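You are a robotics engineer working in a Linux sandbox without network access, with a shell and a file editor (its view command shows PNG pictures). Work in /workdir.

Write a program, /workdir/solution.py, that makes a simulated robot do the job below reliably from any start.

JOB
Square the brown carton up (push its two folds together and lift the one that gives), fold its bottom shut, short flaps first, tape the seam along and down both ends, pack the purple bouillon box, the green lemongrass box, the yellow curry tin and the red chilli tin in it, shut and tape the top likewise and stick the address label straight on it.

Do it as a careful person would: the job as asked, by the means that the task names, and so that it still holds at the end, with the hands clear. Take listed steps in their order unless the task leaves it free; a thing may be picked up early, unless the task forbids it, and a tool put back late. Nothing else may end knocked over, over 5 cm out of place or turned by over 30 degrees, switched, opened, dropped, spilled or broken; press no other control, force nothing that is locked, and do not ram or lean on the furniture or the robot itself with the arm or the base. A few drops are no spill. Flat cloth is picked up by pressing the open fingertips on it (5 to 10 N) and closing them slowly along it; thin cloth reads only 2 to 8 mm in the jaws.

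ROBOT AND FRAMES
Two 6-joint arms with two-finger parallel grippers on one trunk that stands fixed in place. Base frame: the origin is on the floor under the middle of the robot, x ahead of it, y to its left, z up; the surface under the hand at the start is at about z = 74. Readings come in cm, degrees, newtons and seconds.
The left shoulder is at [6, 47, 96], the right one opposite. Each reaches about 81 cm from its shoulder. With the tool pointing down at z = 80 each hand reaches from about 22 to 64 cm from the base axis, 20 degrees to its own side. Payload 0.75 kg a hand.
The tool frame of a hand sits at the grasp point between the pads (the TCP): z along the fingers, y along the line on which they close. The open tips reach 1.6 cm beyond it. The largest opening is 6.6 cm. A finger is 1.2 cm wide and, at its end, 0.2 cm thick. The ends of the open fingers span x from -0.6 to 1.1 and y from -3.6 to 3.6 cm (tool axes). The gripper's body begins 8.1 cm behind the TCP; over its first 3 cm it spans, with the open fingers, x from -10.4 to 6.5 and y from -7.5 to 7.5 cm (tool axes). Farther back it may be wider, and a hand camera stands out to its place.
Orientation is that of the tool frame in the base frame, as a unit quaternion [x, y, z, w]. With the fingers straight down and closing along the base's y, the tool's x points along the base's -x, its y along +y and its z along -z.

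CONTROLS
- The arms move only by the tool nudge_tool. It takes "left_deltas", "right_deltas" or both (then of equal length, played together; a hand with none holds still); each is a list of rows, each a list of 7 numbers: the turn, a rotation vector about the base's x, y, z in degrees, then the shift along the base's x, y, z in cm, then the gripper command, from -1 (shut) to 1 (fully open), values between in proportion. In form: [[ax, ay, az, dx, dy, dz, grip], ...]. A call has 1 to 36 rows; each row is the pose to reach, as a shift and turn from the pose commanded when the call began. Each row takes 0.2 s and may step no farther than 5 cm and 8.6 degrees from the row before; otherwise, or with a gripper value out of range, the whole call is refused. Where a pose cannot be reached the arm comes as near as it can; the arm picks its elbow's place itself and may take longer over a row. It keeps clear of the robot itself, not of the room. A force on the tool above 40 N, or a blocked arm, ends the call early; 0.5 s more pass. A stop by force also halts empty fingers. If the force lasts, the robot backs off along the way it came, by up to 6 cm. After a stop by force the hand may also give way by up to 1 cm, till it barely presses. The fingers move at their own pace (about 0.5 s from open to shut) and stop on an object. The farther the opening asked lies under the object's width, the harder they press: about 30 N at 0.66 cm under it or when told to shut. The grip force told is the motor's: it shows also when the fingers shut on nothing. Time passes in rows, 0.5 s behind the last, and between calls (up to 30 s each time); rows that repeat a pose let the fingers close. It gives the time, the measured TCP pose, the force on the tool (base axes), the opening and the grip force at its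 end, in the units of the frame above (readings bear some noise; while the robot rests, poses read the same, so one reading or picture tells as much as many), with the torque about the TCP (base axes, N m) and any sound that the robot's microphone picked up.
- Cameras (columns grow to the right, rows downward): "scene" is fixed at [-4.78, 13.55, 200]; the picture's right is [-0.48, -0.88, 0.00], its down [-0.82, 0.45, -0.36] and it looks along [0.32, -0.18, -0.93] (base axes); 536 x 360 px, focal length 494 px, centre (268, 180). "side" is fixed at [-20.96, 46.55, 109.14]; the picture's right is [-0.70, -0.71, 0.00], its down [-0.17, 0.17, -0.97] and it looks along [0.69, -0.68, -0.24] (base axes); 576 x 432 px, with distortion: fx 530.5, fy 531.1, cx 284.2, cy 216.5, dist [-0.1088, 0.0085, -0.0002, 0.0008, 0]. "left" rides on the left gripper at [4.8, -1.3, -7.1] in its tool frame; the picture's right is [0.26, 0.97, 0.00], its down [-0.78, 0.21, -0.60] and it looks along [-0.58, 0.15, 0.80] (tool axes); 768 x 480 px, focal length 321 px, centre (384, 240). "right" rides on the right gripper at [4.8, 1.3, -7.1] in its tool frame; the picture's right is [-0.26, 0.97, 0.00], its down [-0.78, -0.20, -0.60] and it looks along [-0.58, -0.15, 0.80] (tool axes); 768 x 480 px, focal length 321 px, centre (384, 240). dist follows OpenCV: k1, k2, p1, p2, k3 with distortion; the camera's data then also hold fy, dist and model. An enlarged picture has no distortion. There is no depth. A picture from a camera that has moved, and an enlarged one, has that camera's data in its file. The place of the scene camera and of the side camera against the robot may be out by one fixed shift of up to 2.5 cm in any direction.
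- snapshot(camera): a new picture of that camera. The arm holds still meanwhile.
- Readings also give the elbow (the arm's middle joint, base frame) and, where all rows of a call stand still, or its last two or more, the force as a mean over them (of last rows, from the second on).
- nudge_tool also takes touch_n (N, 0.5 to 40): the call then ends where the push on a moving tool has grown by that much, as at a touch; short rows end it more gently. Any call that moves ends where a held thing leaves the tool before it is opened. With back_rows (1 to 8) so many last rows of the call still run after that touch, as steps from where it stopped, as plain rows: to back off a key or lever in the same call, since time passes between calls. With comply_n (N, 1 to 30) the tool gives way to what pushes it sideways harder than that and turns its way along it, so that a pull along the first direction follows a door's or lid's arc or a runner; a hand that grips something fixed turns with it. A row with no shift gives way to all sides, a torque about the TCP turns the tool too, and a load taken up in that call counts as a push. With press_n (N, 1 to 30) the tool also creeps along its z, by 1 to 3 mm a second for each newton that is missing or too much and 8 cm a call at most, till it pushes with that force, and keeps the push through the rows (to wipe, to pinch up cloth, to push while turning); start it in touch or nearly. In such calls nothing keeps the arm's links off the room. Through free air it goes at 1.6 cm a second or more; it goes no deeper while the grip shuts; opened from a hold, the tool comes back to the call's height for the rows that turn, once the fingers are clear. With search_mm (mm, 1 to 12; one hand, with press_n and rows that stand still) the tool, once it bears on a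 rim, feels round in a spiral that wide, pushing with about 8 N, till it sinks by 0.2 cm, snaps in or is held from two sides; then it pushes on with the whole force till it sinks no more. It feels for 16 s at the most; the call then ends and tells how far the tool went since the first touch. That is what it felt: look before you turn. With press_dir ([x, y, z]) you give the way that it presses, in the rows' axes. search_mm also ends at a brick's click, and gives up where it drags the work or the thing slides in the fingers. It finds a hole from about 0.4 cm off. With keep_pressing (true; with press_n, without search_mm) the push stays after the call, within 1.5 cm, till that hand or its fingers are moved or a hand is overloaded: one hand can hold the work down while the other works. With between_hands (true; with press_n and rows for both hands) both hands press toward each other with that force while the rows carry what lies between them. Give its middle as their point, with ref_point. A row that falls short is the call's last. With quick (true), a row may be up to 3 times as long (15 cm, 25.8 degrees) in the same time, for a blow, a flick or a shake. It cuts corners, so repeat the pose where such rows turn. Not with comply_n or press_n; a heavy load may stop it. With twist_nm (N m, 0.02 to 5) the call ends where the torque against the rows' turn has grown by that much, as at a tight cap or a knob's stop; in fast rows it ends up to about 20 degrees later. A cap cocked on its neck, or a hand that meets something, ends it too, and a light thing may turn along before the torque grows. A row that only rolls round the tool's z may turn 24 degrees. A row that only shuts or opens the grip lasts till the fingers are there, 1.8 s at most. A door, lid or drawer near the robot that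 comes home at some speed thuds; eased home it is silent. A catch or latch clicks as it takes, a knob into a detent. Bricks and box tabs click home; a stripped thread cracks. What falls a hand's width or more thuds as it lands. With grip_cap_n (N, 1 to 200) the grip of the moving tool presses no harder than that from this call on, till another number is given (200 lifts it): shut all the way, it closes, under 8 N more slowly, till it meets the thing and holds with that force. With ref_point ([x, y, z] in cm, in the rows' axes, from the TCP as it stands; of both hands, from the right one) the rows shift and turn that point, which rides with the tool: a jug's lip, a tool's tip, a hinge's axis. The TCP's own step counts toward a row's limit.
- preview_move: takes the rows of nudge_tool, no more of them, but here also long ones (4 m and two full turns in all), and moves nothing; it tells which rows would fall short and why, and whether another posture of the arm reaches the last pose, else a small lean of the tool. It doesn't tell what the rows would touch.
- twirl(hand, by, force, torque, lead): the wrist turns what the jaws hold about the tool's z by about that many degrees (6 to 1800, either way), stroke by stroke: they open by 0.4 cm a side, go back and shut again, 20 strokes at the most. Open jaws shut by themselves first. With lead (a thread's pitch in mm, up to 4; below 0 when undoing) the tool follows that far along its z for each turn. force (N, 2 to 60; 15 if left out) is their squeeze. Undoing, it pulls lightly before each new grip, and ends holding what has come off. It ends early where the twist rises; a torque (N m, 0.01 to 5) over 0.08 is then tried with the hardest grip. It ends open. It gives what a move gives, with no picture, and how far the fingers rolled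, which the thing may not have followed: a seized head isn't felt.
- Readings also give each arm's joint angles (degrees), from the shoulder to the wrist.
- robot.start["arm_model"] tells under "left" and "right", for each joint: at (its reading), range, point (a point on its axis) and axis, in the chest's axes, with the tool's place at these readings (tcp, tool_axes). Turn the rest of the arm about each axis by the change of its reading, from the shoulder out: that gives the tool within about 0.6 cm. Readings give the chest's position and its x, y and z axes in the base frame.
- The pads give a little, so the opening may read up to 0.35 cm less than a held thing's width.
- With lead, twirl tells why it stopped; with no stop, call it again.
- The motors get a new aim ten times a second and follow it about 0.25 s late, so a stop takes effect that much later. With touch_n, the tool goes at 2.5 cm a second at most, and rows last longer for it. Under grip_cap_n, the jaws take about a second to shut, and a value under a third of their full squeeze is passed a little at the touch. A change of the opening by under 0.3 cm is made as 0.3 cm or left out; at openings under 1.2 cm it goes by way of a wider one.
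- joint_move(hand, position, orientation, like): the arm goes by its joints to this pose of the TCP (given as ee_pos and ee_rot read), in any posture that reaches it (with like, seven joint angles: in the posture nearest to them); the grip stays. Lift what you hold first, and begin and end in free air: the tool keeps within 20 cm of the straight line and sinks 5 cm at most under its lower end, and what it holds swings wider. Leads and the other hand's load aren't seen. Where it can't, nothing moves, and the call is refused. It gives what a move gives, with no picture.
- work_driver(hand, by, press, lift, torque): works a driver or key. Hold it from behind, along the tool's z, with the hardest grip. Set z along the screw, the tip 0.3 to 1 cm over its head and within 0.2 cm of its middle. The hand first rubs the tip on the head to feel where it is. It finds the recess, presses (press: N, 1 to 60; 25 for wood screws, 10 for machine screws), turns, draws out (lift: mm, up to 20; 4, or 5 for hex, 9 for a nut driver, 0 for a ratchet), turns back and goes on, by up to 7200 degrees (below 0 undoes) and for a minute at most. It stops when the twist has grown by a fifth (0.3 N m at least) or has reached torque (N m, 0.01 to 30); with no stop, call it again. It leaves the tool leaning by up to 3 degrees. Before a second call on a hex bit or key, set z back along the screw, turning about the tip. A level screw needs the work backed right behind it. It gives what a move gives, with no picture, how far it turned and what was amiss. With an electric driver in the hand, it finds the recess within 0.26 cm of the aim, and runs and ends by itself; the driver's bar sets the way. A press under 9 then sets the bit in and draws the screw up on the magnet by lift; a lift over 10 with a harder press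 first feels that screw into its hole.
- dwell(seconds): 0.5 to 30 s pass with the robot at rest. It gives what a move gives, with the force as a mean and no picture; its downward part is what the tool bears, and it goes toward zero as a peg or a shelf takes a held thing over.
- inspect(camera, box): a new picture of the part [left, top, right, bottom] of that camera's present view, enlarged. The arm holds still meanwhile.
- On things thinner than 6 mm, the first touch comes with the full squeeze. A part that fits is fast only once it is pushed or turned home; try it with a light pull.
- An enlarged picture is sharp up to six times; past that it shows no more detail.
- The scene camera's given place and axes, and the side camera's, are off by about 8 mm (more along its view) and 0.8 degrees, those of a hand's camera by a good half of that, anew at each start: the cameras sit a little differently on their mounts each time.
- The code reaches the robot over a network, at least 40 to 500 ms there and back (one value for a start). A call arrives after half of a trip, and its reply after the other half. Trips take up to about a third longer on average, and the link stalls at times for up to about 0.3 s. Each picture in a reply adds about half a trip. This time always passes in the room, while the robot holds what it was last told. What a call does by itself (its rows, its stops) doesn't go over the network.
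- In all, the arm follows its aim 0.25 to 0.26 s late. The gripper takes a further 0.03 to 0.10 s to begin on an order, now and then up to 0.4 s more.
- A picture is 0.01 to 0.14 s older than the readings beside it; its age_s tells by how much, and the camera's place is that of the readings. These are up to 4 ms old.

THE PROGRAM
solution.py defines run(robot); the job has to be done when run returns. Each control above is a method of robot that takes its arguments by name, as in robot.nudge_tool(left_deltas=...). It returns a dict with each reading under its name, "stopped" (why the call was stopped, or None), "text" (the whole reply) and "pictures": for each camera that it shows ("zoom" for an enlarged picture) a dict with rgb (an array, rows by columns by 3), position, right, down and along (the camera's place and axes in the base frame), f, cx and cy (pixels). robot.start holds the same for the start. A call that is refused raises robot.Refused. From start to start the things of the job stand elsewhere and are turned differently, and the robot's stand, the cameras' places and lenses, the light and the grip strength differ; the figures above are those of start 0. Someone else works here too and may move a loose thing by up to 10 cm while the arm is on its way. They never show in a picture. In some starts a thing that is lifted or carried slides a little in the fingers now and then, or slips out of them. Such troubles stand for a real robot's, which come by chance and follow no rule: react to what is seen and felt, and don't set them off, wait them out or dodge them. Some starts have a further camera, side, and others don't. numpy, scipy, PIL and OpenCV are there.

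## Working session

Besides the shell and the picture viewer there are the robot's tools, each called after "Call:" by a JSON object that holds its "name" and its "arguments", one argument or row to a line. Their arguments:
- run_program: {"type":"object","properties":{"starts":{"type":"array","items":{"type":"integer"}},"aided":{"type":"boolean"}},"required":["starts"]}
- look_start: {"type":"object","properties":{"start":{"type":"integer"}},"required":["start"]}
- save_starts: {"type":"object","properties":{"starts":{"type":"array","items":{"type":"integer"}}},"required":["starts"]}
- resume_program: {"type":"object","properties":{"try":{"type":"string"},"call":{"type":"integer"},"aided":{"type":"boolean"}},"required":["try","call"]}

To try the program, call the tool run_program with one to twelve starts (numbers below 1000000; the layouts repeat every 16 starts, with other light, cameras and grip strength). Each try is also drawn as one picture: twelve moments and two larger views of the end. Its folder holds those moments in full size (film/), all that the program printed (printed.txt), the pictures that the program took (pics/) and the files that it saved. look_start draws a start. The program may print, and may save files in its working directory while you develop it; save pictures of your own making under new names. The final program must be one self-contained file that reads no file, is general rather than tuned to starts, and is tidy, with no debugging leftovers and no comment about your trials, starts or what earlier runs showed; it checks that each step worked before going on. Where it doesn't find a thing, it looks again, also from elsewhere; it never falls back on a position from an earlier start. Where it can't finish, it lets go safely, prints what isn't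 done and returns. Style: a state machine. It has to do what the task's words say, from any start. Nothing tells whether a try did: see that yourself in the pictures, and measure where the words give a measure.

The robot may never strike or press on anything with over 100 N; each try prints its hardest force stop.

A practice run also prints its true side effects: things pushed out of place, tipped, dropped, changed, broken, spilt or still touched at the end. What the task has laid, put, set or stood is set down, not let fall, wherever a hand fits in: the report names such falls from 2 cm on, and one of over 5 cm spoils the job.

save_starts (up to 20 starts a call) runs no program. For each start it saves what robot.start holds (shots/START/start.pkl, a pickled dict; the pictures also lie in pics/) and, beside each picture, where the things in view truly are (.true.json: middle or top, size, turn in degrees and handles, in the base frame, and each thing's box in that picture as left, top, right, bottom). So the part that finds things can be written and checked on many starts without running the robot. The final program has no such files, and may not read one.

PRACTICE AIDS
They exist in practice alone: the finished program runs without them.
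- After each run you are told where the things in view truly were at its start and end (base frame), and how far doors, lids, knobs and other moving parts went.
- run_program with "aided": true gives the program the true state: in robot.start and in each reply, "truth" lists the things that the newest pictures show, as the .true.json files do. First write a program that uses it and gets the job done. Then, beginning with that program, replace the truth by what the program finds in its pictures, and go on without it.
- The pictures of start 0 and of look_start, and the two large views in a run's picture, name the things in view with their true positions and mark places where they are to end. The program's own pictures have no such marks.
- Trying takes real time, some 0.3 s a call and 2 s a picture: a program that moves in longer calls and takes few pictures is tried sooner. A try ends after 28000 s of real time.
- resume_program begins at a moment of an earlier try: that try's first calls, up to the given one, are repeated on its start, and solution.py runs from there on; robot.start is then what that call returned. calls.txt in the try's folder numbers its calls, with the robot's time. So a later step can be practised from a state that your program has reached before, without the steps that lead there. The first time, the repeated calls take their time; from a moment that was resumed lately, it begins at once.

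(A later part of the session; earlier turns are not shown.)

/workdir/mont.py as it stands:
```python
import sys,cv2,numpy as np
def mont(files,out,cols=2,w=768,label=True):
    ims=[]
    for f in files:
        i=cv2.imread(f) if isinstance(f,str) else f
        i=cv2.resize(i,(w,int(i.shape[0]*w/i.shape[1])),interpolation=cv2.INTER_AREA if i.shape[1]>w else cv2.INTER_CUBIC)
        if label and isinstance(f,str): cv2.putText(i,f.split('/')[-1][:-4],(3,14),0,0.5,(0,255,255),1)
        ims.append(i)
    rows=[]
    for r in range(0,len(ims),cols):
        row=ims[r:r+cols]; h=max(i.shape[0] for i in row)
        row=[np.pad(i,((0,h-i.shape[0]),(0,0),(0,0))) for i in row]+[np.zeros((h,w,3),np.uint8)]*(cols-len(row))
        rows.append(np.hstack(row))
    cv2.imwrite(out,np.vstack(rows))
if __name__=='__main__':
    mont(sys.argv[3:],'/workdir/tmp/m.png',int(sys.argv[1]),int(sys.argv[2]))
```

```bash
cd /workdir && cmp solution.py tmp/solution_175.py && echo same; python3 mont.py 4 400 $(for s in 226 227 228 229 230 231 232 233 234 235 236 240; do ls runs/175_start$s/pics/*zoom.png | sort -t/ -k4 -n | tail -2 | head -1; done); ls runs/175_start240/pics | grep png | sort -n | awk -F_ '$1>240' | tr '\n' ' ' | sed 's/.png//g'
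```

```text
same
241_right 248_zoom 249_left 250_right 254_zoom 255_left 262_zoom 263_left 264_right 270_zoom 271_left 272_right 278_zoom 279_left 285_zoom 286_left 287_scene 288_zoom 291_right 298_left 299_zoom 301_left 302_zoom 310_left 311_zoom 317_zoom 318_left 319_left 320_zoom 327_zoom 328_left 360_scene 361_zoom 362_zoom 363_zoom 364_zoom 367_right 377_scene 378_zoom 379_zoom 380_zoom 381_zoom 384_right 396_scene 397_zoom 398_zoom 399_zoom 402_right 413_scene 414_zoom 415_zoom 416_zoom 417_zoom 418_zoom 422_left 426_right 430_zoom 435_zoom 436_left 437_scene 438_zoom 441_right 447_left 448_zoom 450_left 451_zoom 456_left 457_zoom 466_zoom 467_left 468_left 469_zoom 476_zoom 477_left 508_scene 509_zoom 510_zoom 511_zoom 512_zoom 515_right 526_scene 527_scene 530_right 532_zoom 539_scene 540_scene 543_right 547_right 551_right 555_right 557_zoom 565_scene 566_scene 569_right 571_zoom 578_scene 579_scene 582_right 586_right 590_right 594_right 596_zoom 603_scene 604_scene 607_right 611_right 615_right 619_right 623_right 625_zoom 630_zoom 631_left 632_right 638_zoom 639_zoom 642_left 645_right 647_zoom 651_zoom 652_left 653_right 663_zoom 666_zoom 667_right 673_zoom 674_right 678_zoom 679_right 685_zoom 686_left 696_zoom 697_zoom 698_zoom 699_scene 700_zoom 701_zoom 702_zoom 703_zoom 708_left 709_zoom 715_zoom 716_zoom 717_scene 718_zoom 719_zoom 720_zoom 721_zoom 727_left 744_zoom 745_zoom 746_scene 747_zoom 748_zoom 749_zoom 750_zoom 757_right 768_zoom 769_right 778_right 780_zoom 781_zoom 782_scene 783_zoom 784_zoom 785_zoom 789_left 802_zoom 803_zoom 804_scene 805_zoom 806_zoom 807_zoom 813_right 825_zoom 826_right 835_right 837_zoom 838_zoom 839_scene 840_zoom 841_zoom 847_left 865_zoom 866_zoom 867_scene 868_zoom 869_zoom 874_left 889_zoom 890_zoom 891_scene 892_zoom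 893_zoom 899_right 912_zoom 913_right 922_right 924_zoom 925_zoom 926_scene 927_zoom 933_right 944_zoom 945_right 954_right 955_zoom 959_zoom 960_right 967_zoom 968_right 975_zoom 976_left 977_right 981_zoom 982_left 988_zoom 989_left 990_right 997_zoom 998_left 999_right 1004_zoom 1005_left 1010_zoom 1011_left 1012_scene 1013_scene 1016_right 1020_right 1024_right 1028_right 1032_right 1036_right 1043_scene 1044_scene 1047_right 1051_right 1055_right 1059_right 1063_right 1065_zoom 1070_zoom 1071_left 1072_scene 1073_scene 1076_right 1080_right 1084_right 1088_right 1092_right 1096_right 1103_scene 1104_scene 1107_right 1111_right 1115_right 1119_right 1123_right 1125_zoom 1130_zoom 1131_left 1132_scene 1133_scene 1136_right 1140_right 1144_right 1148_right 1152_right 1156_right 1163_scene 1164_scene 1167_right 1171_right 1175_right 1179_right 1183_right 1185_zoom 1190_zoom 1191_left 1192_scene 1193_scene 1196_right 1200_right 1204_right 1208_right 1212_right 1216_right 1223_scene 1224_scene 1227_right 1231_right 1235_right 1239_right 1243_right 1245_zoom 1250_zoom 1251_left 1252_scene 1253_scene 1256_right 1260_right 1264_right 1268_right 1272_right 1276_right 1283_scene 1284_scene 1287_right 1291_right 1295_right 1299_right 1303_right 1305_zoom 1310_zoom 1311_left 1312_scene 1313_scene 1316_right 1320_right 1324_right 1328_right 1332_right 1336_right 1343_scene 1344_scene 1347_right 1351_right 1355_right 1359_right 1363_right 1365_zoom 1371_zoom 1372_left 
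```

View /workdir/tmp/m.png

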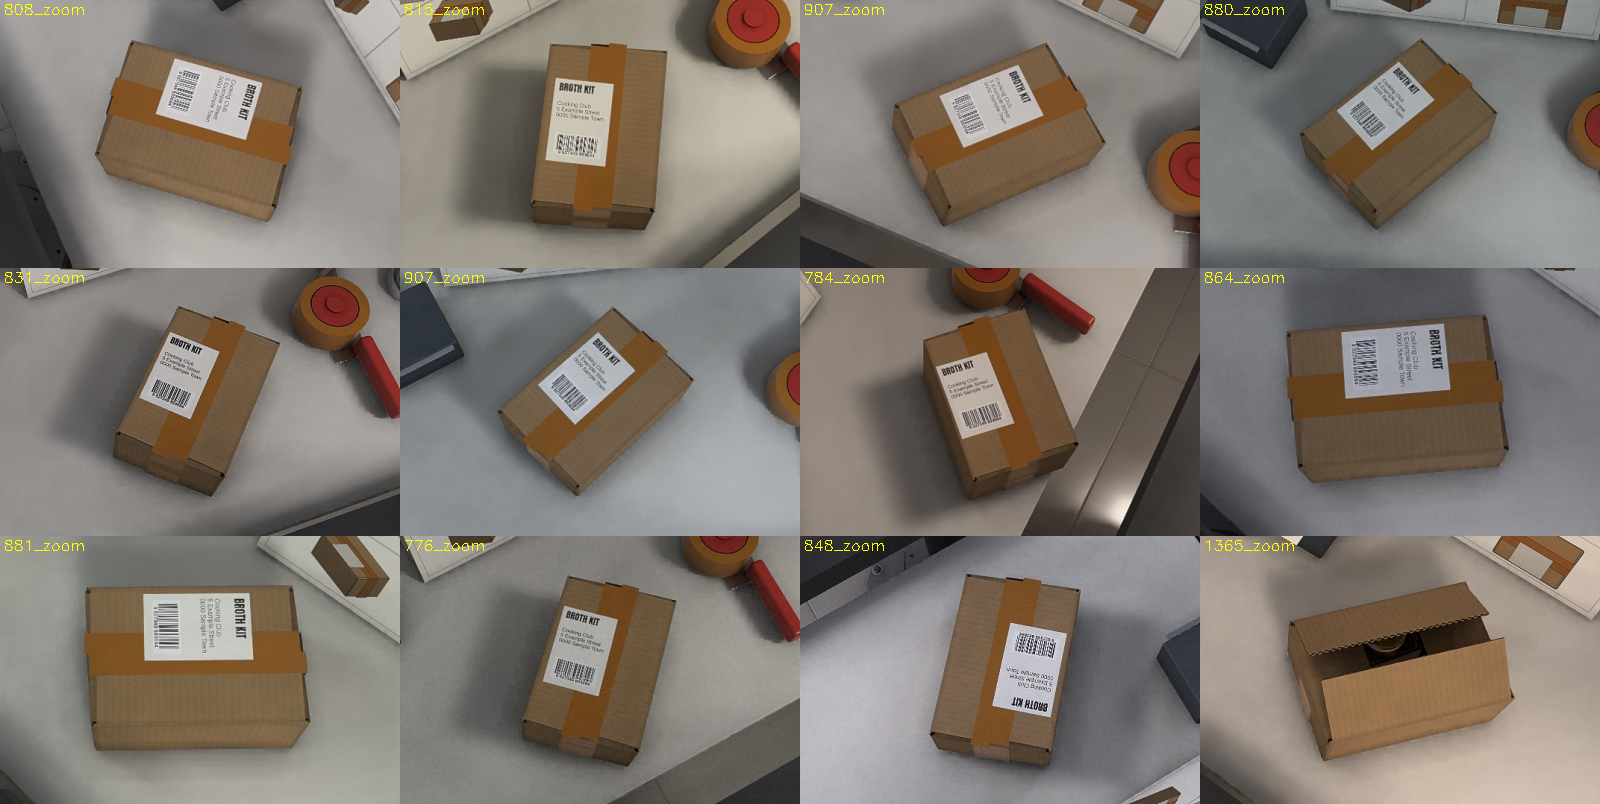

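View /workdir/runs/175_start240/film.png

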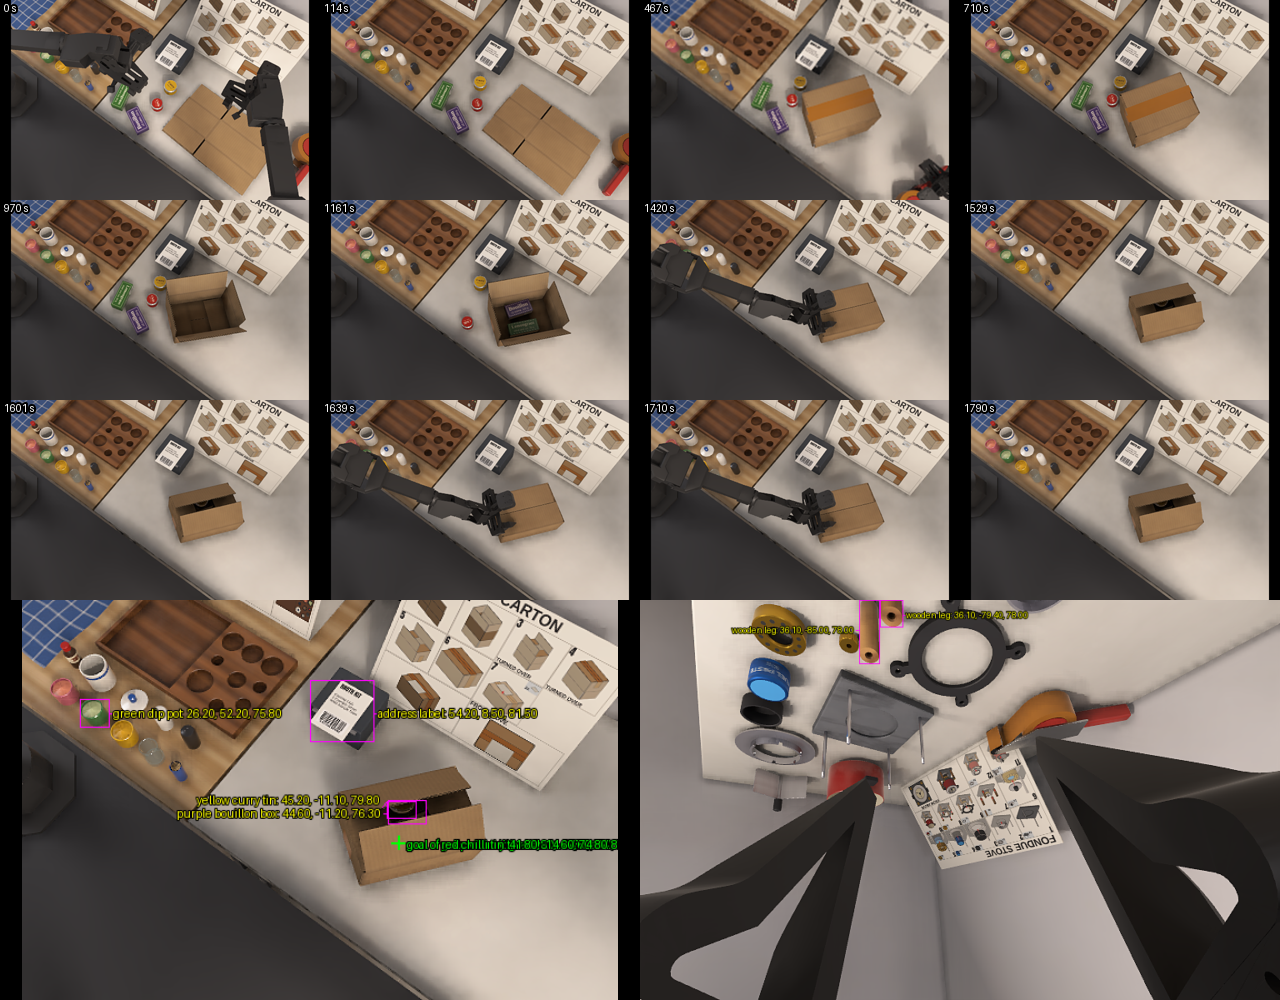

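```bash
cd /workdir && python3 mont.py 4 400 $(for p in 291_right 367_right 384_right 402_right 441_right 515_right 530_right 543_right 569_right 582_right 607_right 623_right; do echo runs/175_start240/pics/$p.png; done); grep -n -i "start[0-9]\|trial\|truth\|debug\|pickle\|open(" solution.py | head; cmp solution.py runs/175_start240/solution.py && echo "solution.py is the file that ran"
```

```text
solution.py is the file that ran
```

View /workdir/tmp/m.png

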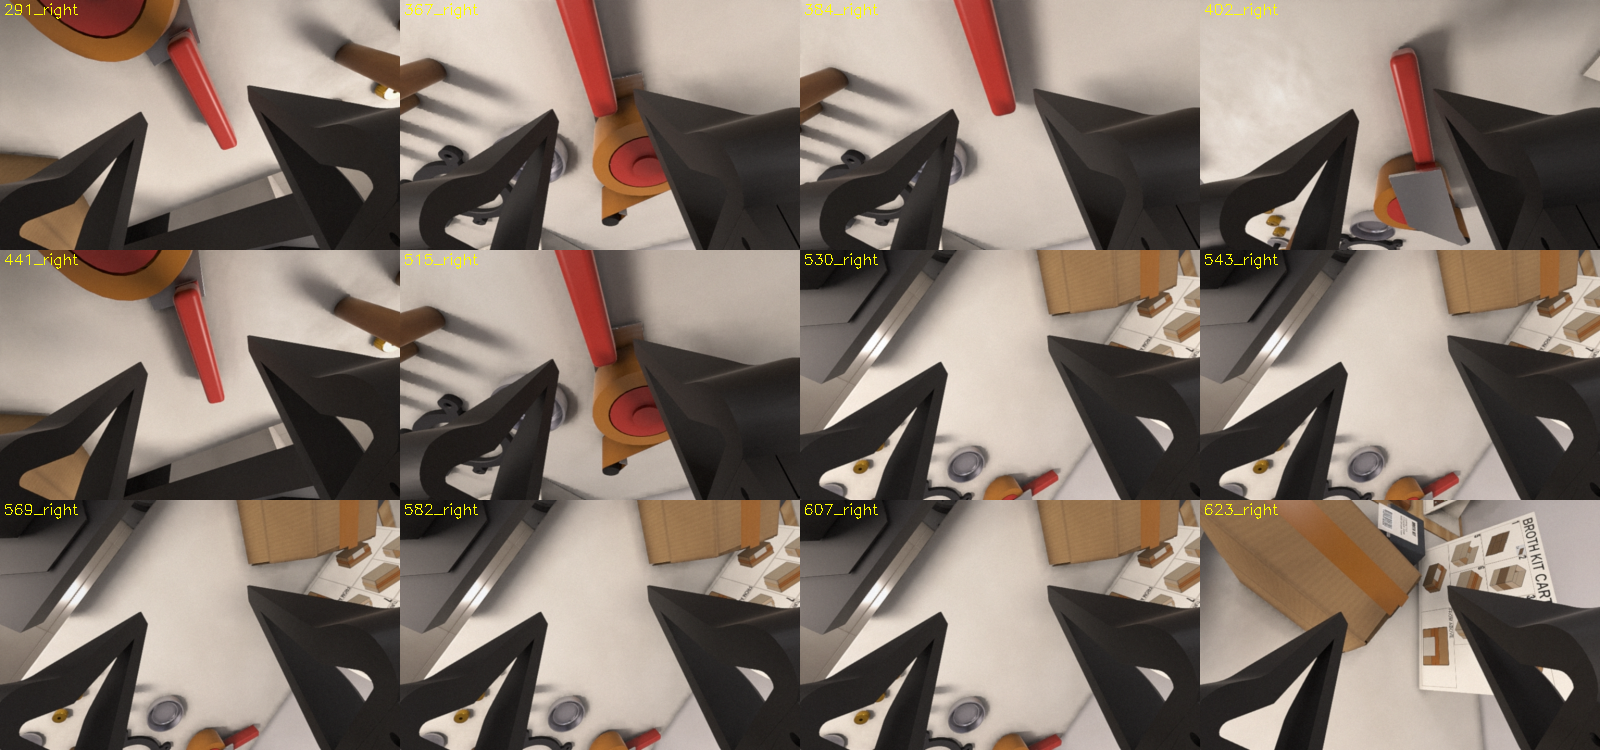

